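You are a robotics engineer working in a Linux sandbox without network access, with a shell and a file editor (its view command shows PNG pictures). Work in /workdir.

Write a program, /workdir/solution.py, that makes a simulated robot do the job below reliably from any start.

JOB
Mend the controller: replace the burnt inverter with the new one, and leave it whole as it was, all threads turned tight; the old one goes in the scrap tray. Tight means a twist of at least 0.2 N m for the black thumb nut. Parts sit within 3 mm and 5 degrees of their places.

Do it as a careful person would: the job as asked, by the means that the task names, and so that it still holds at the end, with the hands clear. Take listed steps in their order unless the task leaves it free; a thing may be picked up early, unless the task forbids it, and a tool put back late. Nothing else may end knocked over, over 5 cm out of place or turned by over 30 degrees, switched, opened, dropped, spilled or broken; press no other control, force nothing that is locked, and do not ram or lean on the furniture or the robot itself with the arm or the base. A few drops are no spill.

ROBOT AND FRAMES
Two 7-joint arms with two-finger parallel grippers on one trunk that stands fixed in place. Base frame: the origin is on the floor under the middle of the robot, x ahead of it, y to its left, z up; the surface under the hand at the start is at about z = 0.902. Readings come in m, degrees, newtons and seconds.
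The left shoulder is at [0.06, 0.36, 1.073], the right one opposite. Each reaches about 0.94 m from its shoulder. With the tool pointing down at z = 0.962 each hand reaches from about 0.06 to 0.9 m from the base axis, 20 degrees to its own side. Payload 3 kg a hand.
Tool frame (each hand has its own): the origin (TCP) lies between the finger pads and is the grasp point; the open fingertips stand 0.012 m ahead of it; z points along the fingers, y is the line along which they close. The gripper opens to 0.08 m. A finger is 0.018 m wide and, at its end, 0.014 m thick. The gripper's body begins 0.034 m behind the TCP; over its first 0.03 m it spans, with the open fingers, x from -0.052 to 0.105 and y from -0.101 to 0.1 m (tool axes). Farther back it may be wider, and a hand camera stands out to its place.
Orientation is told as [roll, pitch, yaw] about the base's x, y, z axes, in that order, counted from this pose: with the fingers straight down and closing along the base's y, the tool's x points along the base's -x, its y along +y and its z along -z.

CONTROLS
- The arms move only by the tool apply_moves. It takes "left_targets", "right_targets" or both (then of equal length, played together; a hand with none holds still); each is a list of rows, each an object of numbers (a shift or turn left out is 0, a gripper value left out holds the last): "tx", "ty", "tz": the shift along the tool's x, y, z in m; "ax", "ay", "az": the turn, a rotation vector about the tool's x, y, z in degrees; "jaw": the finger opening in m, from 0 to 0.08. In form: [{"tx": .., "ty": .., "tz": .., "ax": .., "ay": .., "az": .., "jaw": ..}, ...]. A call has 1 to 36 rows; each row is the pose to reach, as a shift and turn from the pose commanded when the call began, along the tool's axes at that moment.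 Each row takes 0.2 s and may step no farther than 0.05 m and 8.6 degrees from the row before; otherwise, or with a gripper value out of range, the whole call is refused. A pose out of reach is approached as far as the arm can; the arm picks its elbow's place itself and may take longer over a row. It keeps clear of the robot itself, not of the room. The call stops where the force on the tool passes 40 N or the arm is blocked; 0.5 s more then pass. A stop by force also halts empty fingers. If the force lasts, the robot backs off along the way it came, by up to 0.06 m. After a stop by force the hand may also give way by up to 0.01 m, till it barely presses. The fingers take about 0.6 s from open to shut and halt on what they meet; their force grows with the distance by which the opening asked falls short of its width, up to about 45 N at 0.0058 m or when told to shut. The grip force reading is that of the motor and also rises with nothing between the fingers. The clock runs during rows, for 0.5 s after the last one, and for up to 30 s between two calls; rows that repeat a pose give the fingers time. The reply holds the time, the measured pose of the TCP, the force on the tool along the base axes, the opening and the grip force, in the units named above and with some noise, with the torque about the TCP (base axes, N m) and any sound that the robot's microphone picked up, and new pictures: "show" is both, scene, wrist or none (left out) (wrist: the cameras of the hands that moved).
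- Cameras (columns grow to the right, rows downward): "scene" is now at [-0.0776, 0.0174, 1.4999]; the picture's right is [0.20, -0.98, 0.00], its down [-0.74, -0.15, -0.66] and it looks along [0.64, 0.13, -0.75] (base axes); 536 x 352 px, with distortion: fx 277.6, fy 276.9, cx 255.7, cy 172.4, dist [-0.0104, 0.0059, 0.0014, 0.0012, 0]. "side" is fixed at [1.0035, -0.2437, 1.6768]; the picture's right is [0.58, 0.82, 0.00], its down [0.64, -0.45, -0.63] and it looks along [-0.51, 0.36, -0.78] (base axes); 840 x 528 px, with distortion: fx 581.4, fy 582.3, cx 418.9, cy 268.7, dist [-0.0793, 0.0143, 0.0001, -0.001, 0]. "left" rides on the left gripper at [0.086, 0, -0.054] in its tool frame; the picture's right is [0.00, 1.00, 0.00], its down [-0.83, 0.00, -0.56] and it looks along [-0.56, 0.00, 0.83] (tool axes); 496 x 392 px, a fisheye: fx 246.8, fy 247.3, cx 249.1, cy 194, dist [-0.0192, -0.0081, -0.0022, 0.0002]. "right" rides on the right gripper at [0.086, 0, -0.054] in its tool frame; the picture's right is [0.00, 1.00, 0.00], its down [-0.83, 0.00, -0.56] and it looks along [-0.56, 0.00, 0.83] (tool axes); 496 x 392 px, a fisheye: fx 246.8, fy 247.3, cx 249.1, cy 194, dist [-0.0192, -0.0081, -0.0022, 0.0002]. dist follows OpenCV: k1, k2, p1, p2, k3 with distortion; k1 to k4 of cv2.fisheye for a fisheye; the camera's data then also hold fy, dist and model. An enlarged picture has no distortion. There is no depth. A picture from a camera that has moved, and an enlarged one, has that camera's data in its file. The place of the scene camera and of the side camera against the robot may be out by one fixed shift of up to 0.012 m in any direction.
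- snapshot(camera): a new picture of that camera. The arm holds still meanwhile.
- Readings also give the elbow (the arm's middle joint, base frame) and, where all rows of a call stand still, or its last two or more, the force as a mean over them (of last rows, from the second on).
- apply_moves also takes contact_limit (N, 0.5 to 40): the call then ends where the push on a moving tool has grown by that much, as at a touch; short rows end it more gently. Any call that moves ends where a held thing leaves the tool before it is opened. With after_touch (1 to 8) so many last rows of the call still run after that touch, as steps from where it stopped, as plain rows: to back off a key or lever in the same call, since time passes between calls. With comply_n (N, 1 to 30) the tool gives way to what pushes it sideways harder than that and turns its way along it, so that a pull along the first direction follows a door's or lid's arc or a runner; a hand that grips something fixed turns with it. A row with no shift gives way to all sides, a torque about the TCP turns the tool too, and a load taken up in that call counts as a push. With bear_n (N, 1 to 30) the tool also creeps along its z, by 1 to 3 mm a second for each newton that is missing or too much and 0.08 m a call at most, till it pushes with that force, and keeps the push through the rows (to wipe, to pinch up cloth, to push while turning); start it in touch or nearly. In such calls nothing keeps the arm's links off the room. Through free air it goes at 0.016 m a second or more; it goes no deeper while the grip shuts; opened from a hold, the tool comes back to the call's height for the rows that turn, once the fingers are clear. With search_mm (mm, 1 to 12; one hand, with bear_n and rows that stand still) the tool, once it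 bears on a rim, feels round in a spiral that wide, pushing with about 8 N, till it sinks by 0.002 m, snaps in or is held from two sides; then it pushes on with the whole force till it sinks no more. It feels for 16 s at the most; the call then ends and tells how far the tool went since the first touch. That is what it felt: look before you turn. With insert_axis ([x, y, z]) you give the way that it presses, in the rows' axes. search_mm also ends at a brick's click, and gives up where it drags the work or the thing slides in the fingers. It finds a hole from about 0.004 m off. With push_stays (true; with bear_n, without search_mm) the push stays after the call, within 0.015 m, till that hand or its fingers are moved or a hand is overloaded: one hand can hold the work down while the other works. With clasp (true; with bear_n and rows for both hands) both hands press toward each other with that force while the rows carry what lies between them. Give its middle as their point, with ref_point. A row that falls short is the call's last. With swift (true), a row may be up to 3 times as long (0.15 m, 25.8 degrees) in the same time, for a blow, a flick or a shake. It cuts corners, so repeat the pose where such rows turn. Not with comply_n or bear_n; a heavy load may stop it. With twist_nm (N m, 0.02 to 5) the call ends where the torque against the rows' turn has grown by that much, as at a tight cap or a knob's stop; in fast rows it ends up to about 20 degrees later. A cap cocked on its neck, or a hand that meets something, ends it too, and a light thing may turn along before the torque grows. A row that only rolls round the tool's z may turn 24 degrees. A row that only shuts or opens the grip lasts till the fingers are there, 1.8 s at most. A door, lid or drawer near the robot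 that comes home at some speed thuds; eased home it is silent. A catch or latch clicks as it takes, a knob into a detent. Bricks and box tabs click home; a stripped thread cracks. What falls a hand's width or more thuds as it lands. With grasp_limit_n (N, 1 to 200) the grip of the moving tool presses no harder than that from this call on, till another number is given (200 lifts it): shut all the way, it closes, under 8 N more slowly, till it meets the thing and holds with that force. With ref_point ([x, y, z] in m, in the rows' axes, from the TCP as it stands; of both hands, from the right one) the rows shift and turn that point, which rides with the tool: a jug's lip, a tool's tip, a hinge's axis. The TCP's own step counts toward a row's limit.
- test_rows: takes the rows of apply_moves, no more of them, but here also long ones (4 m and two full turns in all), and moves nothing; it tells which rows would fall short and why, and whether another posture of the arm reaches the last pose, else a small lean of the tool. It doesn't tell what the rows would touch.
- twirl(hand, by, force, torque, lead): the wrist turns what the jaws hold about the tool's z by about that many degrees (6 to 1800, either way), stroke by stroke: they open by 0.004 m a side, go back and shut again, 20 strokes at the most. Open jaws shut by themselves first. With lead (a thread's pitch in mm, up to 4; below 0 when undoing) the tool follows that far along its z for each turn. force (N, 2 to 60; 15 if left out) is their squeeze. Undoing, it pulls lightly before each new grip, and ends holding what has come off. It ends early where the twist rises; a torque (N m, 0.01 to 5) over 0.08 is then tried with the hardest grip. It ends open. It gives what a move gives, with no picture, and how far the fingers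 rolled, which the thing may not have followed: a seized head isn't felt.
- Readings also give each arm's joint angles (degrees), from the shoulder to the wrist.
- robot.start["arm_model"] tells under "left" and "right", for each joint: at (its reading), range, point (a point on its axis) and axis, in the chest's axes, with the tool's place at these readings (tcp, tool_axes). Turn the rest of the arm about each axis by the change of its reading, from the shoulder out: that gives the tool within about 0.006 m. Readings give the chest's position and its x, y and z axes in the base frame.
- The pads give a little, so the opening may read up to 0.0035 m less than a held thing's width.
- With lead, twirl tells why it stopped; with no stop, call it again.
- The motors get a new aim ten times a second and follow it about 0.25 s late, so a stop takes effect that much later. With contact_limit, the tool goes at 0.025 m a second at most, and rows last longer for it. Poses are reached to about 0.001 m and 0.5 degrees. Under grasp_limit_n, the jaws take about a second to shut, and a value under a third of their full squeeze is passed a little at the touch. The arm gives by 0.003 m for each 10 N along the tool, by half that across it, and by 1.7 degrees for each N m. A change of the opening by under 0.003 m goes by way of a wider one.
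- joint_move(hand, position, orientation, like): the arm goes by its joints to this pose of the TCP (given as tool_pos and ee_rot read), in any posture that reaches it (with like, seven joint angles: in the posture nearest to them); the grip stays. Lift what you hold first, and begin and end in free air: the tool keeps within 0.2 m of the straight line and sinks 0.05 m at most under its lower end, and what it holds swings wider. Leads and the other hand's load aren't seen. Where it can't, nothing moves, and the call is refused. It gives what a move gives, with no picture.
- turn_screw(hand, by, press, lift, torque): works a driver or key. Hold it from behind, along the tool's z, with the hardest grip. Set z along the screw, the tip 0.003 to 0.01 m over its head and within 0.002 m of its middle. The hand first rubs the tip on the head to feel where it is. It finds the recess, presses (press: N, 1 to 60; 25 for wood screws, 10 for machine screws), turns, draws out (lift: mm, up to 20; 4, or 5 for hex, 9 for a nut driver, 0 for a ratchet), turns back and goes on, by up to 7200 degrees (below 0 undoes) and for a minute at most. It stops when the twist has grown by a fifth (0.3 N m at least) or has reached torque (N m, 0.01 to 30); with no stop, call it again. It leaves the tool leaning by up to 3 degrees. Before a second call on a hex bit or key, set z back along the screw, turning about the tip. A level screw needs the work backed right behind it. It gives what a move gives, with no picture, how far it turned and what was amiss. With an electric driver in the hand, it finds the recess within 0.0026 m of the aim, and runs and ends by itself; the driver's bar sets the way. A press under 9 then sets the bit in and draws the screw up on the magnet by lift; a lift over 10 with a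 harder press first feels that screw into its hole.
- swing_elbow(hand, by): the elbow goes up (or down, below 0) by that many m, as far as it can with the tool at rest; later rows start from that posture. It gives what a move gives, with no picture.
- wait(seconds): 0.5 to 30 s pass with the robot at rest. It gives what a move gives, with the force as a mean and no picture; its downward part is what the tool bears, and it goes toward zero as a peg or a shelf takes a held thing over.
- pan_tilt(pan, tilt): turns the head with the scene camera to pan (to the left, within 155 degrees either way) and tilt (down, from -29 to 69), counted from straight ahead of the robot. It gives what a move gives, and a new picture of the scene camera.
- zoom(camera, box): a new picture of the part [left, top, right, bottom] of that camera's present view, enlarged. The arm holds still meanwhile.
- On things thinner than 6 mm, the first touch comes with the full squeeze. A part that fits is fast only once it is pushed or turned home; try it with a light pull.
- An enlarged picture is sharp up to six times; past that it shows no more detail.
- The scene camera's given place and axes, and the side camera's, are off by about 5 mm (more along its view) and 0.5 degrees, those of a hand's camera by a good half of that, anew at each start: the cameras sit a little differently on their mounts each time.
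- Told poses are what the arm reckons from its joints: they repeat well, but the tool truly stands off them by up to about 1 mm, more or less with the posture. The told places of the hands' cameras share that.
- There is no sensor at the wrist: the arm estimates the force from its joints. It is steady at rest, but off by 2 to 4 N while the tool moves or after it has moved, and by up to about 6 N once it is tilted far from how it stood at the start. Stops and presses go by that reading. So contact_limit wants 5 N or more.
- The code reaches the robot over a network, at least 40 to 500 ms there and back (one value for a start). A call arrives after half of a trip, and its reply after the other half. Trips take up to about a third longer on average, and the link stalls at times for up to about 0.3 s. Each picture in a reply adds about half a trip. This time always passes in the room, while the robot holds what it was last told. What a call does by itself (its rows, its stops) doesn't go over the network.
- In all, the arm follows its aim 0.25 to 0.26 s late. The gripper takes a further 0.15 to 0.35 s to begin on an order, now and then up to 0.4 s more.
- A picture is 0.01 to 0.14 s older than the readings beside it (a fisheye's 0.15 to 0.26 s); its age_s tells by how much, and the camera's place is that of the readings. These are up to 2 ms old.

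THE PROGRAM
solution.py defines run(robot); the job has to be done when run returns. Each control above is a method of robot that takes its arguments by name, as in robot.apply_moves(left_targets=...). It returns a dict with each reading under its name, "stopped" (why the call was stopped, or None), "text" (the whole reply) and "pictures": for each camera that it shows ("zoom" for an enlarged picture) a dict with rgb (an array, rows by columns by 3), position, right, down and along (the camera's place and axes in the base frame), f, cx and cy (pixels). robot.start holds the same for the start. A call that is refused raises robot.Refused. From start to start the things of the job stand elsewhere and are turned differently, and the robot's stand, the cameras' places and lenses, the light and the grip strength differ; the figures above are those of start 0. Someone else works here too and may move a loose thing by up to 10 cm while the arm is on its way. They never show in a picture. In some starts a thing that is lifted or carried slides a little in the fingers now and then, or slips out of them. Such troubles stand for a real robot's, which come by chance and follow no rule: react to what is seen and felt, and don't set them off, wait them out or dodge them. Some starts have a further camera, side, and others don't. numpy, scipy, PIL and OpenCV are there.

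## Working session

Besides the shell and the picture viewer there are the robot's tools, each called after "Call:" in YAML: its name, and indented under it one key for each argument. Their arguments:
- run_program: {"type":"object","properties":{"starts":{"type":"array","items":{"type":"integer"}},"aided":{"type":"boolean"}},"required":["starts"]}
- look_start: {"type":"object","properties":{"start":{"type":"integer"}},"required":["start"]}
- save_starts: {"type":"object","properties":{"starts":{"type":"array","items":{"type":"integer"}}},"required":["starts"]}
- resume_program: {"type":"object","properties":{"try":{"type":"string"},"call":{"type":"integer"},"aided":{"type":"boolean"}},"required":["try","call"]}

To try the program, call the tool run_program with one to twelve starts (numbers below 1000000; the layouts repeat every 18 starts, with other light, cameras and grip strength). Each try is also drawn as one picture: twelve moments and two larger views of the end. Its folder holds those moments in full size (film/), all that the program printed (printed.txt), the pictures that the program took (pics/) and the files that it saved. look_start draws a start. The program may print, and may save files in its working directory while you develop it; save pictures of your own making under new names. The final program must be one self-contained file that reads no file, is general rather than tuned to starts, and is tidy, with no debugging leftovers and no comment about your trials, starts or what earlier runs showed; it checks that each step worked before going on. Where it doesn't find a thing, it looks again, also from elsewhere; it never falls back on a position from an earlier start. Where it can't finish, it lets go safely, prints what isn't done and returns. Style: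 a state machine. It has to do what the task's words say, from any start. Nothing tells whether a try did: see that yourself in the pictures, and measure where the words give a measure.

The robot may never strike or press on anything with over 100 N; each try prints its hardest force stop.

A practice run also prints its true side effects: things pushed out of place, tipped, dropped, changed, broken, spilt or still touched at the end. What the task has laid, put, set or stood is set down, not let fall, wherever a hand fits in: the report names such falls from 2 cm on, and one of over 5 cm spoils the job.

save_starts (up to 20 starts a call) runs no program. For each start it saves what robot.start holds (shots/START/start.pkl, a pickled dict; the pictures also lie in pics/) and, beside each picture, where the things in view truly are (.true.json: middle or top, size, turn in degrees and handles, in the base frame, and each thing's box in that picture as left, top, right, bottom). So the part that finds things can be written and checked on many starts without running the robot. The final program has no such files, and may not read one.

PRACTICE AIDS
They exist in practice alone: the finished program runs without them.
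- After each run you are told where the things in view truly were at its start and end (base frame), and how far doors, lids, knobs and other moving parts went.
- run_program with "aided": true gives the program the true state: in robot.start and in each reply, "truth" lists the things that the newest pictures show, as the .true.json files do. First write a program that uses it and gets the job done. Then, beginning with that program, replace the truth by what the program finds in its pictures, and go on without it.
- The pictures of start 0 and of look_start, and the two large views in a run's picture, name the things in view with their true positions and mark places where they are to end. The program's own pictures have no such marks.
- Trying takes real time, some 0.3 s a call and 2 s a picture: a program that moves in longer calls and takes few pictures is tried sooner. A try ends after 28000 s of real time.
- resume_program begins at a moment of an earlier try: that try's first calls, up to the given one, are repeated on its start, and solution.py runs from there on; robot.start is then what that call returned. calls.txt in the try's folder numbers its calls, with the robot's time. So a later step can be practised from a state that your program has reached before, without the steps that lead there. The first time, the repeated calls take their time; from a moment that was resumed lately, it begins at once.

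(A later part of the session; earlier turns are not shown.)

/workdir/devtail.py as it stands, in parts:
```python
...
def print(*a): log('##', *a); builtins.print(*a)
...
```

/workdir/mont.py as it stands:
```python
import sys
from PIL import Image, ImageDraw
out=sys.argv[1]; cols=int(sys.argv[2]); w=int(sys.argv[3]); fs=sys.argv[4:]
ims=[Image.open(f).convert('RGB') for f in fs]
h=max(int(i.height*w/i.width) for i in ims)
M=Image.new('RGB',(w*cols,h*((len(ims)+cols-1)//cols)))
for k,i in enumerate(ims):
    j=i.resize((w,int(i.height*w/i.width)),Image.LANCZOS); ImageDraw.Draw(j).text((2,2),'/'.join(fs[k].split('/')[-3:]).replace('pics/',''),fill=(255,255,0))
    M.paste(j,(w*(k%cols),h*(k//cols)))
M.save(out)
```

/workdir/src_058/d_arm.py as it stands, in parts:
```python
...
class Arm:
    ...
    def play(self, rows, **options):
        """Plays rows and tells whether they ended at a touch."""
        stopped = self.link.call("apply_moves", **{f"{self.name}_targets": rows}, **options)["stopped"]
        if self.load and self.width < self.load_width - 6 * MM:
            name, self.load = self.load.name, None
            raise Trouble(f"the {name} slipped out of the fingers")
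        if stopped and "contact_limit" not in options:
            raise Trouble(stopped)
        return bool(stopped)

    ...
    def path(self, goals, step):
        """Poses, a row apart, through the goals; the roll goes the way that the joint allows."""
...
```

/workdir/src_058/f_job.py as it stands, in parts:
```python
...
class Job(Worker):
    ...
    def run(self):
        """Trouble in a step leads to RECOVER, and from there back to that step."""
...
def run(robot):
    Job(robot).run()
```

Call:
run_program:
  starts: [366,367,368,369,370,371,372,373,374,375,376,377]

```text
start 366: the program ran to its end; ended at 1169 s after 561 calls; force stops 0; side effects: none; picture: runs/058_start366/film.png
truly, at the start (base frame, m): motor controller base middle [0.692, 0.047, 0.95], turned -92.0 degrees; inverter middle [0.781, -0.02, 0.923], turned -23.0 degrees; blue controller cover middle [0.692, 0.047, 0.953], turned -92.0 degrees; black thumb nut middle [0.694, 0.107, 0.987], turned -92.0 degrees; black thumb nut middle [0.689, -0.013, 0.987], turned -92.0 degrees; scrap top [0.71, -0.165, 0.906], turned -90.0 degrees; spares holder middle [0.7, 0.24, 0.909], turned -90.0 degrees; parts scale middle [0.698, -0.4, 0.911], turned -90.0 degrees; scrap tray middle [0.71, -0.165, 0.919], turned -90.0 degrees; parts scale tare button middle [0.612, -0.455, 0.921], slid to -0.0 (shut 0.0, open 0.002); safety goggles middle [0.898, 0.2, 0.939], turned -70.0 degrees
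truly, at the end (base frame, m): motor controller base middle [0.692, 0.046, 0.95], turned -93.0 degrees; inverter middle [0.691, 0.026, 0.949], turned -93.0 degrees; blue controller cover middle [0.691, 0.046, 0.953], turned -93.0 degrees; black thumb nut middle [0.695, 0.106, 0.987], turned 17.0 degrees; black thumb nut middle [0.688, -0.014, 0.987], turned 44.0 degrees; burnt inverter middle [0.71, -0.145, 0.927], turned -90.0 degrees; scrap top [0.71, -0.165, 0.906], turned -90.0 degrees; parts scale tare button middle [0.612, -0.455, 0.921], slid to -0.0 (shut 0.0, open 0.002); parts scale middle [0.698, -0.4, 0.911], turned -90.0 degrees; spares holder middle [0.7, 0.24, 0.909], turned -90.0 degrees; scrap tray middle [0.71, -0.165, 0.919], turned -90.0 degrees
truly, parts that move: parts scale tare button slides from 0 (shut) to 2 (open) mm: -0 at the start, -0 to -0 on the way, -0 at the end; left rework bench drawer slides from 0 (shut) to 415 (open) mm: 0 at the start, 0 to 0 on the way, 0 at the end
The controller is mended.

start 367: the program ran to its end; ended at 1224 s after 560 calls; force stops 0; side effects: none; picture: runs/058_start367/film.png
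truly, at the start (base frame, m): motor controller base middle [0.756, 0.007, 0.95], turned -93.0 degrees; inverter middle [0.811, 0.153, 0.923], turned -34.0 degrees; blue controller cover middle [0.756, 0.007, 0.953], turned -93.0 degrees; black thumb nut middle [0.759, 0.067, 0.987], turned -93.0 degrees; black thumb nut middle [0.753, -0.053, 0.987], turned -93.0 degrees; scrap top [0.8, -0.193, 0.906], turned 8.0 degrees; scrap tray middle [0.8, -0.193, 0.919], turned 8.0 degrees; spares holder middle [0.75, 0.14, 0.909], turned -90.0 degrees; parts scale middle [0.748, -0.5, 0.911], turned -90.0 degrees; parts scale tare button middle [0.662, -0.555, 0.921], slid to -0.0 (shut 0.0, open 0.002); left rework bench drawer middle [0.746, -0.121, 0.778], slid to 0.0 (shut 0.0, open 0.415); safety goggles middle [0.948, 0.1, 0.939], turned -70.0 degrees; pliers middle [0.992, -0.155, 0.91], turned -60.0 degrees
truly, at the end (base frame, m): motor controller base middle [0.755, 0.007, 0.95], turned -95.0 degrees; inverter middle [0.753, -0.013, 0.949], turned -94.0 degrees; blue controller cover middle [0.755, 0.007, 0.953], turned -95.0 degrees; black thumb nut middle [0.76, 0.066, 0.987], turned 16.0 degrees; black thumb nut middle [0.75, -0.053, 0.987], turned 77.0 degrees; burnt inverter middle [0.78, -0.195, 0.927], turned -120.0 degrees; scrap top [0.8, -0.193, 0.906], turned 8.0 degrees; parts scale tare button middle [0.662, -0.555, 0.921], slid to -0.0 (shut 0.0, open 0.002); parts scale middle [0.748, -0.5, 0.911], turned -90.0 degrees
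truly, parts that move: parts scale tare button slides from 0 (shut) to 2 (open) mm: -0 at the start, -0 to -0 on the way, -0 at the end; left rework bench drawer slides from 0 (shut) to 415 (open) mm: 0 at the start, 0 to 0 on the way, 0 at the end
The controller is mended.

start 368: the program ran to its end; ended at 1064 s after 524 calls; force stops 0; side effects: none; picture: runs/058_start368/film.png
truly, at the start (base frame, m): motor controller base middle [0.661, 0.049, 0.95], turned -53.0 degrees; inverter middle [0.544, 0.193, 0.923], turned -148.0 degrees; blue controller cover middle [0.661, 0.049, 0.953], turned -53.0 degrees; black thumb nut middle [0.625, 0.097, 0.987], turned -53.0 degrees; black thumb nut middle [0.697, 0.001, 0.987], turned -53.0 degrees; scrap top [0.685, -0.146, 0.906], turned 172.0 degrees; scrap tray middle [0.685, -0.146, 0.919], turned 172.0 degrees; spares holder middle [0.7, 0.19, 0.909], turned -90.0 degrees; parts scale middle [0.698, -0.45, 0.911], turned -90.0 degrees
truly, at the end (base frame, m): motor controller base middle [0.661, 0.049, 0.95], turned -54.0 degrees; inverter middle [0.673, 0.033, 0.949], turned -55.0 degrees; blue controller cover middle [0.661, 0.049, 0.953], turned -54.0 degrees; black thumb nut middle [0.626, 0.098, 0.987], turned 117.0 degrees; black thumb nut middle [0.696, 0.001, 0.987], turned 115.0 degrees; burnt inverter middle [0.665, -0.142, 0.927], turned -60.0 degrees; scrap top [0.685, -0.146, 0.906], turned 172.0 degrees; parts scale tare button middle [0.612, -0.505, 0.921], slid to -0.0 (shut 0.0, open 0.002); parts scale middle [0.698, -0.45, 0.911], turned -90.0 degrees; spares holder middle [0.7, 0.19, 0.909], turned -90.0 degrees; scrap tray middle [0.685, -0.146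, 0.919], turned 172.0 degrees
truly, parts that move: parts scale tare button slides from 0 (shut) to 2 (open) mm: -0 at the start, -0 to -0 on the way, -0 at the end; left rework bench drawer slides from 0 (shut) to 415 (open) mm: 0 at the start, 0 to 0 on the way, 0 at the end
do the nuts up tight: the fingers did not close on the thumb nut
The controller is mended.

start 369: the program ran to its end; ended at 1037 s after 521 calls; force stops 0; side effects: none; picture: runs/058_start369/film.png
truly, at the start (base frame, m): motor controller base middle [0.741, -0.114, 0.95], turned -91.0 degrees; inverter middle [0.659, -0.048, 0.923], turned -19.0 degrees; blue controller cover middle [0.741, -0.114, 0.953], turned -91.0 degrees; black thumb nut middle [0.742, -0.054, 0.987], turned -91.0 degrees; black thumb nut middle [0.74, -0.174, 0.987], turned -91.0 degrees; scrap top [0.76, -0.315, 0.906], turned -90.0 degrees; spares holder middle [0.75, 0.09, 0.909], turned -90.0 degrees; scrap tray middle [0.76, -0.315, 0.919], turned -90.0 degrees; parts scale tare button middle [0.662, -0.605, 0.921], slid to -0.0 (shut 0.0, open 0.002); parts scale middle [0.748, -0.55, 0.911], turned -90.0 degrees
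truly, at the end (base frame, m): motor controller base middle [0.74, -0.113, 0.95], turned -92.0 degrees; inverter middle [0.739, -0.133, 0.949], turned -92.0 degrees; blue controller cover middle [0.74, -0.112, 0.953], turned -92.0 degrees; black thumb nut middle [0.742, -0.053, 0.987], turned -177.0 degrees; black thumb nut middle [0.737, -0.173, 0.987], turned -48.0 degrees; burnt inverter middle [0.759, -0.295, 0.927], turned -90.0 degrees; scrap top [0.76, -0.315, 0.906], turned -90.0 degrees; scrap tray middle [0.76, -0.315, 0.919], turned -90.0 degrees; parts scale tare button middle [0.662, -0.605, 0.921], slid to -0.0 (shut 0.0, open 0.002)
truly, parts that move: parts scale tare button slides from 0 (shut) to 2 (open) mm: -0 at the start, -0 to -0 on the way, -0 at the end; left rework bench drawer slides from 0 (shut) to 415 (open) mm: 0 at the start, 0 to 0 on the way, 0 at the end
The controller is mended.

start 370: the program ran to its end; ended at 1150 s after 577 calls; force stops 0; side effects: none; picture: runs/058_start370/film.png
truly, at the start (base frame, m): motor controller base middle [0.622, 0.071, 0.95], turned -103.0 degrees; inverter middle [0.798, 0.09, 0.923], turned 148.0 degrees; blue controller cover middle [0.622, 0.071, 0.953], turned -103.0 degrees; black thumb nut middle [0.636, 0.129, 0.987], turned -103.0 degrees; black thumb nut middle [0.608, 0.013, 0.987], turned -103.0 degrees; scrap top [0.71, -0.115, 0.906], turned -90.0 degrees; scrap tray middle [0.71, -0.115, 0.919], turned -90.0 degrees; parts scale middle [0.698, -0.35, 0.911], turned -90.0 degrees; parts scale tare button middle [0.612, -0.405, 0.921], slid to -0.0 (shut 0.0, open 0.002); spares holder middle [0.7, 0.29, 0.909], turned -90.0 degrees
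truly, at the end (base frame, m): motor controller base middle [0.621, 0.07, 0.95], turned -105.0 degrees; inverter middle [0.616, 0.05, 0.949], turned -105.0 degrees; blue controller cover middle [0.62, 0.07, 0.953], turned -105.0 degrees; black thumb nut middle [0.636, 0.128, 0.987], turned 9.0 degrees; black thumb nut middle [0.606, 0.012, 0.987], turned -30.0 degrees; burnt inverter middle [0.711, -0.094, 0.927], turned -91.0 degrees; scrap top [0.71, -0.115, 0.906], turned -90.0 degrees; parts scale tare button middle [0.612, -0.405, 0.921], slid to -0.0 (shut 0.0, open 0.002); parts scale middle [0.698, -0.35, 0.911], turned -90.0 degrees; spares holder middle [0.7, 0.29, 0.909], turned -90.0 degrees
truly, parts that move: parts scale tare button slides from 0 (shut) to 2 (open) mm: -0 at the start, -0 to -0 on the way, -0 at the end; left rework bench drawer slides from 0 (shut) to 415 (open) mm: 0 at the start, 0 to 0 on the way, 0 at the end
The controller is mended.

start 371: the program ran to its end; ended at 1016 s after 521 calls; force stops 0; side effects: none; picture: runs/058_start371/film.png
truly, at the start (base frame, m): motor controller base middle [0.663, -0.001, 0.95], turned -65.0 degrees; inverter middle [0.618, 0.145, 0.923], turned -121.0 degrees; blue controller cover middle [0.663, -0.001, 0.953], turned -65.0 degrees; black thumb nut middle [0.638, 0.054, 0.987], turned -65.0 degrees; black thumb nut middle [0.689, -0.055, 0.987], turned -65.0 degrees; scrap top [0.71, -0.215, 0.906], turned -90.0 degrees; scrap tray middle [0.71, -0.215, 0.919], turned -90.0 degrees; parts scale middle [0.698, -0.45, 0.911], turned -90.0 degrees; parts scale tare button middle [0.612, -0.505, 0.921], slid to -0.0 (shut 0.0, open 0.002); spares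 holder middle [0.7, 0.19, 0.909], turned -90.0 degrees; pliers middle [0.942, -0.105, 0.91], turned -60.0 degrees; left rework bench drawer middle [0.696, -0.071, 0.778], slid to 0.0 (shut 0.0, open 0.415); plastic beaker middle [0.998, -0.36, 0.942], turned 0.0 degrees
truly, at the end (base frame, m): motor controller base middle [0.662, 0.0, 0.95], turned -67.0 degrees; inverter middle [0.67, -0.019, 0.949], turned -67.0 degrees; blue controller cover middle [0.663, 0.0, 0.953], turned -67.0 degrees; black thumb nut middle [0.639, 0.055, 0.987], turned 76.0 degrees; black thumb nut middle [0.686, -0.056, 0.987], turned -112.0 degrees; burnt inverter middle [0.709, -0.194, 0.927], turned -60.0 degrees; scrap top [0.71, -0.215, 0.906], turned -90.0 degrees; parts scale tare button middle [0.612, -0.505, 0.921], slid to -0.0 (shut 0.0, open 0.002); parts scale middle [0.698, -0.45, 0.911], turned -90.0 degrees; scrap tray middle [0.71, -0.215, 0.919], turned -90.0 degrees; spares holder middle [0.7, 0.19, 0.909], turned -90.0 degrees
truly, parts that move: parts scale tare button slides from 0 (shut) to 2 (open) mm: -0 at the start, -0 to -0 on the way, -0 at the end; left rework bench drawer slides from 0 (shut) to 415 (open) mm: 0 at the start, 0 to 0 on the way, 0 at the end
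The controller is mended.

start 372: the program ran to its end; ended at 1526 s after 708 calls; force stops 0; side effects: none; picture: runs/058_start372/film.png
truly, at the start (base frame, m): motor controller base middle [0.664, 0.041, 0.95], turned -91.0 degrees; inverter middle [0.83, -0.005, 0.923], turned -65.0 degrees; blue controller cover middle [0.664, 0.041, 0.953], turned -91.0 degrees; black thumb nut middle [0.665, 0.101, 0.987], turned -91.0 degrees; black thumb nut middle [0.663, -0.019, 0.987], turned -91.0 degrees; scrap top [0.715, -0.134, 0.906], turned 0.0 degrees; scrap tray middle [0.715, -0.134, 0.919], turned 0.0 degrees; parts scale middle [0.698, -0.45, 0.911], turned -90.0 degrees; spares holder middle [0.7, 0.19, 0.909], turned -90.0 degrees; parts scale tare button middle [0.612, -0.505, 0.921], slid to -0.0 (shut 0.0, open 0.002); left rework bench drawer middle [0.696, -0.071, 0.778], slid to 0.0 (shut 0.0, open 0.415); pliers middle [0.942, -0.105, 0.91], turned -60.0 degrees
truly, at the end (base frame, m): motor controller base middle [0.662, 0.051, 0.95], turned -93.0 degrees; inverter middle [0.663, 0.071, 0.949], turned -93.0 degrees; inverter middle [0.661, 0.031, 0.949], turned -93.0 degrees; blue controller cover middle [0.662, 0.051, 0.953], turned -93.0 degrees; black thumb nut middle [0.665, 0.111, 0.987], turned 20.0 degrees; black thumb nut middle [0.659, -0.009, 0.987], turned 41.0 degrees; burnt inverter middle [0.717, -0.133, 0.927], turned -90.0 degrees; scrap top [0.715, -0.134, 0.906], turned 0.0 degrees; parts scale tare button middle [0.612, -0.505, 0.921], slid to -0.0 (shut 0.0, open 0.002); parts scale middle [0.698, -0.45, 0.911], turned -90.0 degrees; spares holder middle [0.7, 0.19, 0.909], turned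 -90.0 degrees; scrap tray middle [0.715, -0.134, 0.919], turned 0.0 degrees
truly, parts that move: parts scale tare button slides from 0 (shut) to 2 (open) mm: -0 at the start, -0 to -0 on the way, -0 at the end; left rework bench drawer slides from 0 (shut) to 415 (open) mm: 0 at the start, 0 to 0 on the way, 0 at the end
plug the new inverter in: the new inverter slipped out of the fingers
The controller is mended.

start 373: the program ran to its end; ended at 1089 s after 522 calls; force stops 0; side effects: none; picture: runs/058_start373/film.png
truly, at the start (base frame, m): motor controller base middle [0.737, 0.063, 0.95], turned -56.0 degrees; inverter middle [0.801, 0.325, 0.923], turned -18.0 degrees; blue controller cover middle [0.737, 0.063, 0.953], turned -56.0 degrees; black thumb nut middle [0.703, 0.113, 0.987], turned -56.0 degrees; black thumb nut middle [0.77, 0.014, 0.987], turned -56.0 degrees; scrap top [0.81, -0.165, 0.906], turned -90.0 degrees; scrap tray middle [0.81, -0.165, 0.919], turned -90.0 degrees; parts scale tare button middle [0.712, -0.455, 0.921], slid to -0.0 (shut 0.0, open 0.002); parts scale middle [0.798, -0.4, 0.911], turned -90.0 degrees; spares holder middle [0.8, 0.24, 0.909], turned -90.0 degrees
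truly, at the end (base frame, m): motor controller base middle [0.736, 0.064, 0.95], turned -56.0 degrees; inverter middle [0.747, 0.047, 0.949], turned -56.0 degrees; blue controller cover middle [0.737, 0.064, 0.953], turned -56.0 degrees; black thumb nut middle [0.703, 0.113, 0.987], turned 90.0 degrees; black thumb nut middle [0.77, 0.014, 0.987], turned -4.0 degrees; burnt inverter middle [0.81, -0.184, 0.927], turned -120.0 degrees; scrap top [0.81, -0.165, 0.906], turned -90.0 degrees; parts scale tare button middle [0.712, -0.455, 0.921], slid to -0.0 (shut 0.0, open 0.002); parts scale middle [0.798, -0.4, 0.911], turned -90.0 degrees
truly, parts that move: parts scale tare button slides from 0 (shut) to 2 (open) mm: -0 at the start, -0 to -0 on the way, -0 at the end; left rework bench drawer slides from 0 (shut) to 415 (open) mm: 0 at the start, 0 to 0 on the way, 0 at the end
The controller is mended.

start 374: the program ran to its end; ended at 1051 s after 558 calls; force stops 0; side effects: none; picture: runs/058_start374/film.png
truly, at the start (base frame, m): motor controller base middle [0.739, 0.101, 0.95], turned -103.0 degrees; inverter middle [0.759, 0.342, 0.923], turned -130.0 degrees; blue controller cover middle [0.739, 0.101, 0.953], turned -103.0 degrees; black thumb nut middle [0.753, 0.16, 0.987], turned -103.0 degrees; black thumb nut middle [0.726, 0.043, 0.987], turned -103.0 degrees; scrap top [0.76, -0.165, 0.906], turned -90.0 degrees; scrap tray middle [0.76, -0.165, 0.919], turned -90.0 degrees; spares holder middle [0.75, 0.24, 0.909], turned -90.0 degrees; parts scale middle [0.748, -0.4, 0.911], turned -90.0 degrees; parts scale tare button middle [0.662, -0.455, 0.921], slid to -0.0 (shut 0.0, open 0.002)
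truly, at the end (base frame, m): motor controller base middle [0.739, 0.102, 0.95], turned -105.0 degrees; inverter middle [0.734, 0.082, 0.949], turned -105.0 degrees; blue controller cover middle [0.738, 0.102, 0.953], turned -105.0 degrees; black thumb nut middle [0.754, 0.16, 0.987], turned 42.0 degrees; black thumb nut middle [0.724, 0.044, 0.987], turned 2.0 degrees; burnt inverter middle [0.76, -0.143, 0.927], turned -60.0 degrees; scrap top [0.76, -0.165, 0.906], turned -90.0 degrees; parts scale tare button middle [0.662, -0.455, 0.921], slid to -0.0 (shut 0.0, open 0.002); parts scale middle [0.748, -0.4, 0.911], turned -90.0 degrees; spares holder middle [0.75, 0.24, 0.909], turned -90.0 degrees
truly, parts that move: parts scale tare button slides from 0 (shut) to 2 (open) mm: -0 at the start, -0 to -0 on the way, -0 at the end; left rework bench drawer slides from 0 (shut) to 415 (open) mm: 0 at the start, 0 to 0 on the way, 0 at the end
The controller is mended.

start 375: the program ran to its end; ended at 1266 s after 569 calls; force stops 0; side effects: none; picture: runs/058_start375/film.png
truly, at the start (base frame, m): motor controller base middle [0.648, 0.06, 0.95], turned -54.0 degrees; inverter middle [0.795, 0.019, 0.923], turned 20.0 degrees; blue controller cover middle [0.648, 0.06, 0.953], turned -54.0 degrees; black thumb nut middle [0.612, 0.108, 0.987], turned -54.0 degrees; black thumb nut middle [0.683, 0.011, 0.987], turned -54.0 degrees; scrap top [0.71, -0.115, 0.906], turned -90.0 degrees; parts scale tare button middle [0.612, -0.405, 0.921], slid to -0.0 (shut 0.0, open 0.002); parts scale middle [0.698, -0.35, 0.911], turned -90.0 degrees; spares holder middle [0.7, 0.29, 0.909], turned -90.0 degrees; scrap tray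 middle [0.71, -0.115, 0.919], turned -90.0 degrees; safety goggles middle [0.898, 0.25, 0.939], turned -70.0 degrees
truly, at the end (base frame, m): motor controller base middle [0.648, 0.062, 0.95], turned -56.0 degrees; inverter middle [0.66, 0.045, 0.949], turned -56.0 degrees; blue controller cover middle [0.649, 0.062, 0.953], turned -56.0 degrees; black thumb nut middle [0.615, 0.111, 0.987], turned -123.0 degrees; black thumb nut middle [0.682, 0.012, 0.987], turned -5.0 degrees; burnt inverter middle [0.71, -0.095, 0.927], turned -60.0 degrees; scrap top [0.71, -0.115, 0.906], turned -90.0 degrees; parts scale tare button middle [0.612, -0.405, 0.921], slid to -0.0 (shut 0.0, open 0.002); parts scale middle [0.698, -0.35, 0.911], turned -90.0 degrees; spares holder middle [0.7, 0.29, 0.909], turned -90.0 degrees
truly, parts that move: parts scale tare button slides from 0 (shut) to 2 (open) mm: -0 at the start, -0 to -0 on the way, -0 at the end; left rework bench drawer slides from 0 (shut) to 415 (open) mm: 0 at the start, 0 to 0 on the way, 0 at the end
take the nuts off: the thumb nut slipped out of the fingers
The controller is mended.

start 376: the program ran to its end; ended at 1102 s after 574 calls; force stops 0; side effects: none; picture: runs/058_start376/film.png
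truly, at the start (base frame, m): motor controller base middle [0.651, 0.136, 0.95], turned -109.0 degrees; inverter middle [0.841, 0.101, 0.923], turned 118.0 degrees; blue controller cover middle [0.651, 0.136, 0.953], turned -109.0 degrees; black thumb nut middle [0.67, 0.192, 0.987], turned -109.0 degrees; black thumb nut middle [0.631, 0.079, 0.987], turned -109.0 degrees; scrap top [0.71, -0.115, 0.906], turned -90.0 degrees; scrap tray middle [0.71, -0.115, 0.919], turned -90.0 degrees; spares holder middle [0.7, 0.29, 0.909], turned -90.0 degrees; parts scale middle [0.698, -0.35, 0.911], turned -90.0 degrees; parts scale tare button middle [0.612, -0.405, 0.921], slid to -0.0 (shut 0.0, open 0.002); safety goggles middle [0.898, 0.25, 0.939], turned -70.0 degrees; left rework bench drawer middle [0.696, 0.029, 0.778], slid to 0.0 (shut 0.0, open 0.415)
truly, at the end (base frame, m): motor controller base middle [0.65, 0.135, 0.95], turned -110.0 degrees; inverter middle [0.644, 0.116, 0.949], turned -110.0 degrees; blue controller cover middle [0.65, 0.136, 0.953], turned -110.0 degrees; black thumb nut middle [0.671, 0.192, 0.987], turned 4.0 degrees; black thumb nut middle [0.63, 0.079, 0.987], turned 0.0 degrees; burnt inverter middle [0.711, -0.094, 0.927], turned -120.0 degrees; scrap top [0.71, -0.115, 0.906], turned -90.0 degrees; parts scale tare button middle [0.612, -0.405, 0.921], slid to -0.0 (shut 0.0, open 0.002); parts scale middle [0.698, -0.35, 0.911], turned -90.0 degrees; spares holder middle [0.7, 0.29, 0.909], turned -90.0 degrees
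truly, parts that move: parts scale tare button slides from 0 (shut) to 2 (open) mm: -0 at the start, -0 to -0 on the way, -0 at the end; left rework bench drawer slides from 0 (shut) to 415 (open) mm: 0 at the start, 0 to 0 on the way, 0 at the end
The controller is mended.

start 377: the program ran to its end; ended at 1285 s after 513 calls; force stops 0; side effects: none; picture: runs/058_start377/film.png
truly, at the start (base frame, m): motor controller base middle [0.652, 0.008, 0.95], turned -49.0 degrees; inverter middle [0.632, 0.197, 0.91], turned -46.0 degrees; blue controller cover middle [0.652, 0.008, 0.953], turned -49.0 degrees; black thumb nut middle [0.612, 0.053, 0.987], turned -49.0 degrees; black thumb nut middle [0.691, -0.037, 0.987], turned -49.0 degrees; scrap top [0.71, -0.215, 0.906], turned -90.0 degrees; spares holder middle [0.7, 0.19, 0.909], turned -90.0 degrees; scrap tray middle [0.71, -0.215, 0.919], turned -90.0 degrees; parts scale middle [0.698, -0.45, 0.911], turned -90.0 degrees; parts scale tare button middle [0.612, -0.505, 0.921], slid to -0.0 (shut 0.0, open 0.002); safety goggles middle [0.898, 0.15, 0.939], turned -70.0 degrees
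truly, at the end (base frame, m): motor controller base middle [0.645, -0.006, 0.95], turned -44.0 degrees; inverter middle [0.631, 0.008, 0.949], turned -44.0 degrees; inverter middle [0.706, 0.258, 0.91], turned 146.0 degrees; blue controller cover middle [0.59, -0.191, 0.929], turned -90.0 degrees; black thumb nut middle [0.57, 0.28, 0.909], turned 150.0 degrees; black thumb nut middle [0.56, -0.04, 0.909], turned 29.0 degrees; burnt inverter middle [0.709, -0.195, 0.927], turned -60.0 degrees; scrap top [0.71, -0.215, 0.906], turned -90.0 degrees; parts scale tare button middle [0.612, -0.505, 0.921], slid to -0.0 (shut 0.0, open 0.002); parts scale middle [0.698, -0.45, 0.911], turned -90.0 degrees; scrap tray middle [0.71, -0.215, 0.919], turned -90.0 degrees; spares holder middle [0.7, 0.19, 0.909], turned -90.0 degrees
truly, parts that move: parts scale tare button slides from 0 (shut) to 2 (open) mm: -0 at the start, -0 to -0 on the way, -0 at the end; left rework bench drawer slides from 0 (shut) to 415 (open) mm: 0 at the start, 0 to 0 on the way, 0 at the end
plug the new inverter in: the new inverter slipped out of the fingers
plug the new inverter in: the new inverter cannot be gripped as it must be
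plug the new inverter in: the new inverter cannot be gripped as it must be
plug the new inverter in: the new inverter cannot be gripped as it must be
plug the new inverter in: the new inverter cannot be gripped as it must be
plug the new inverter in: the new inverter cannot be gripped as it must be
plug the new inverter in: the new inverter cannot be gripped as it must be
Not done: plug the new inverter in; put the cover on; do the nuts up tight; leave the controller in its place
```

View /workdir/runs/058_start377/film.png

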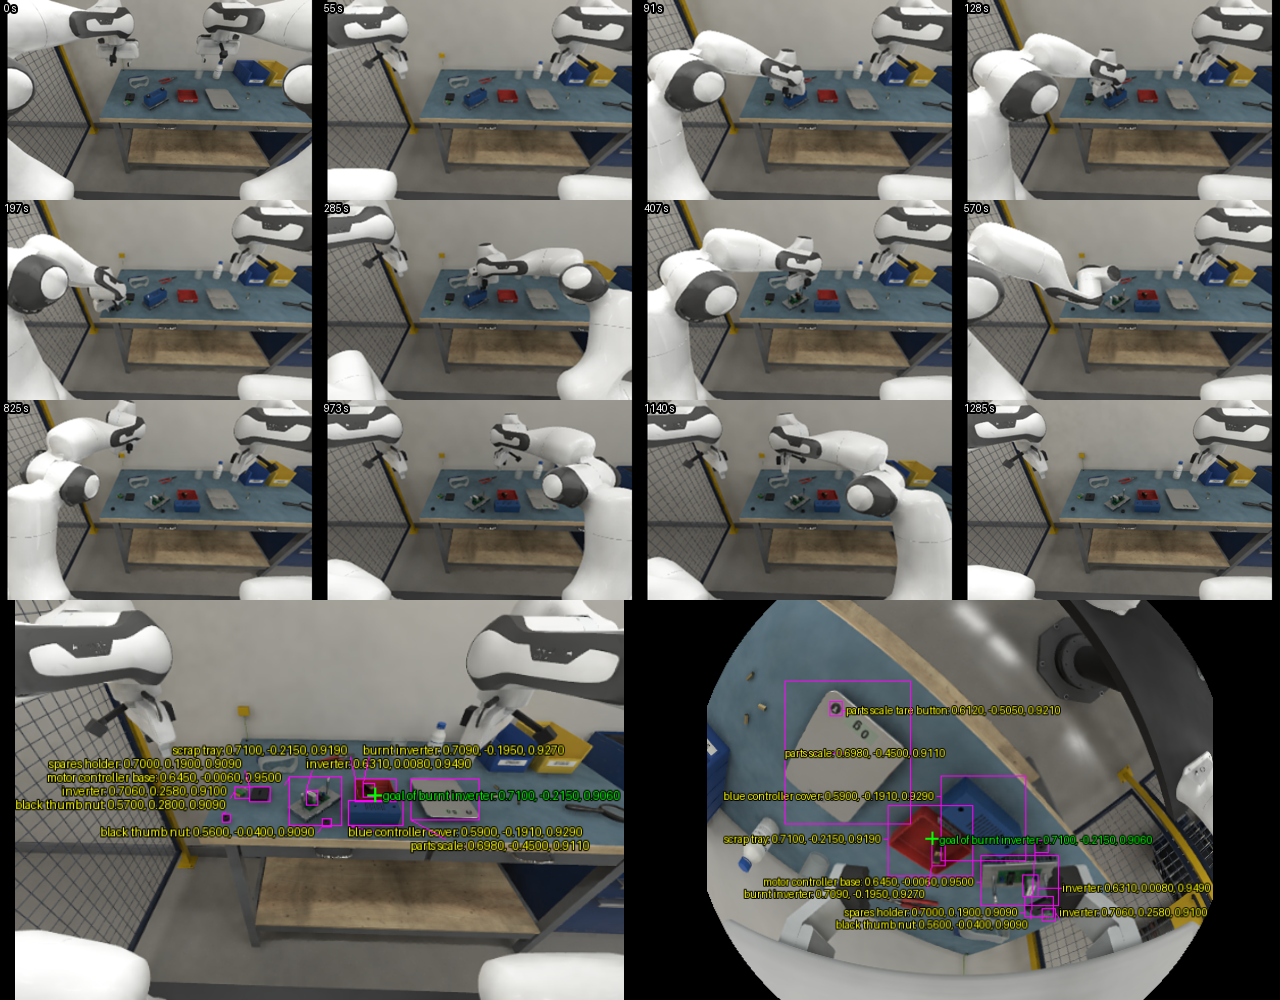

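```bash
cd /workdir && python3 - <<'E'
import json,glob,os,subprocess
fs=[f for f in sorted(glob.glob('runs/058_start377/pics/*.png')) if 240<=int(os.path.basename(f)[:3])<=400]
print(len(fs),[os.path.basename(f) for f in fs])
subprocess.run(['python3','mont.py','m377.png','9','170',*fs])
E
awk 'NR>=200 && NR<=330' runs/058_start377/calls.txt | tr '\n' ';' | sed 's/apply_moves/m/g'
```

```text
53 ['246_zoom.png', '248_zoom.png', '250_zoom.png', '253_zoom.png', '256_zoom.png', '258_zoom.png', '269_zoom.png', '271_zoom.png', '274_zoom.png', '276_zoom.png', '295_left.png', '298_right.png', '300_left.png', '302_right.png', '305_zoom.png', '307_zoom.png', '309_zoom.png', '311_zoom.png', '315_zoom.png', '317_zoom.png', '320_zoom.png', '322_zoom.png', '325_zoom.png', '327_zoom.png', '330_zoom.png', '332_zoom.png', '334_zoom.png', '337_zoom.png', '340_zoom.png', '342_zoom.png', '345_zoom.png', '347_zoom.png', '351_zoom.png', '353_zoom.png', '357_left.png', '359_right.png', '361_left.png', '363_right.png', '366_zoom.png', '368_zoom.png', '370_zoom.png', '372_zoom.png', '375_zoom.png', '377_zoom.png', '379_zoom.png', '381_zoom.png', '385_zoom.png', '387_zoom.png', '389_zoom.png', '391_zoom.png', '394_zoom.png', '396_zoom.png', '400_left.png']
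200 483.8 s zoom;201 489.3 s m;202 491.9 s m;203 493.9 s m;204 495.1 s m;205 497.4 s m;206 499.0 s m;207 499.1 s zoom;208 500.7 s m;209 500.8 s zoom;210 503.1 s m;211 503.2 s zoom;212 504.8 s m;213 504.9 s zoom;214 511.3 s m;215 516.3 s m;216 516.3 s zoom;217 518.0 s m;218 518.1 s zoom;219 521.9 s m;220 523.0 s m;221 526.4 s m;222 528.0 s m;223 530.8 s m;224 532.1 s m;225 533.0 s m;226 535.0 s m;227 536.6 s m;228 536.6 s zoom;229 538.3 s m;230 538.3 s zoom;231 570.0 s m;232 570.0 s zoom;233 571.7 s m;234 571.8 s zoom;235 599.1 s m;236 600.3 s m;237 605.9 s m;238 607.1 s m;239 608.3 s m;240 609.4 s m;241 611.1 s m;242 614.1 s m;243 620.1 s m;244 622.7 s m;245 623.9 s m;246 624.8 s m;247 626.4 s m;248 631.2 s m;249 632.8 s m;250 636.3 s m;251 636.4 s snapshot;252 637.6 s m;253 641.2 s m;254 641.3 s snapshot;255 643.9 s m;256 644.0 s snapshot;257 646.6 s m;258 646.7 s snapshot;259 648.9 s m;260 651.1 s m;261 651.2 s zoom;262 652.8 s m;263 652.9 s zoom;264 657.0 s m;265 657.1 s zoom;266 658.7 s m;267 658.8 s zoom;268 663.5 s m;269 666.9 s m;270 667.0 s zoom;271 668.6 s m;272 668.7 s zoom;273 672.8 s m;274 677.2 s m;275 677.3 s zoom;276 678.9 s m;277 679.0 s zoom;278 683.3 s m;279 686.3 s m;280 686.3 s zoom;281 688.0 s m;282 688.0 s zoom;283 690.8 s m;284 694.9 s m;285 695.0 s zoom;286 696.6 s m;287 696.7 s zoom;288 700.4 s m;289 700.4 s zoom;290 702.0 s m;291 702.1 s zoom;292 705.4 s m;293 709.2 s m;294 709.2 s zoom;295 710.9 s m;296 710.9 s zoom;297 714.7 s m;298 719.1 s m;299 719.1 s zoom;300 720.8 s m;301 720.8 s zoom;302 753.6 s m;303 757.0 s m;304 757.1 s zoom;305 758.7 s m;306 758.8 s zoom;307 791.2 s m;308 824.8 s m;309 824.9 s snapshot;310 828.5 s m;311 828.6 s snapshot;312 831.2 s m;313 831.3 s snapshot;314 833.9 s m;315 834.0 s snapshot;316 836.2 s m;317 838.4 s m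;318 838.5 s zoom;319 840.1 s m;320 840.2 s zoom;321 844.9 s m;322 845.0 s zoom;323 846.6 s m;324 846.7 s zoom;325 851.9 s m;326 855.5 s m;327 855.6 s zoom;328 857.2 s m;329 857.3 s zoom;330 860.8 s m;
```

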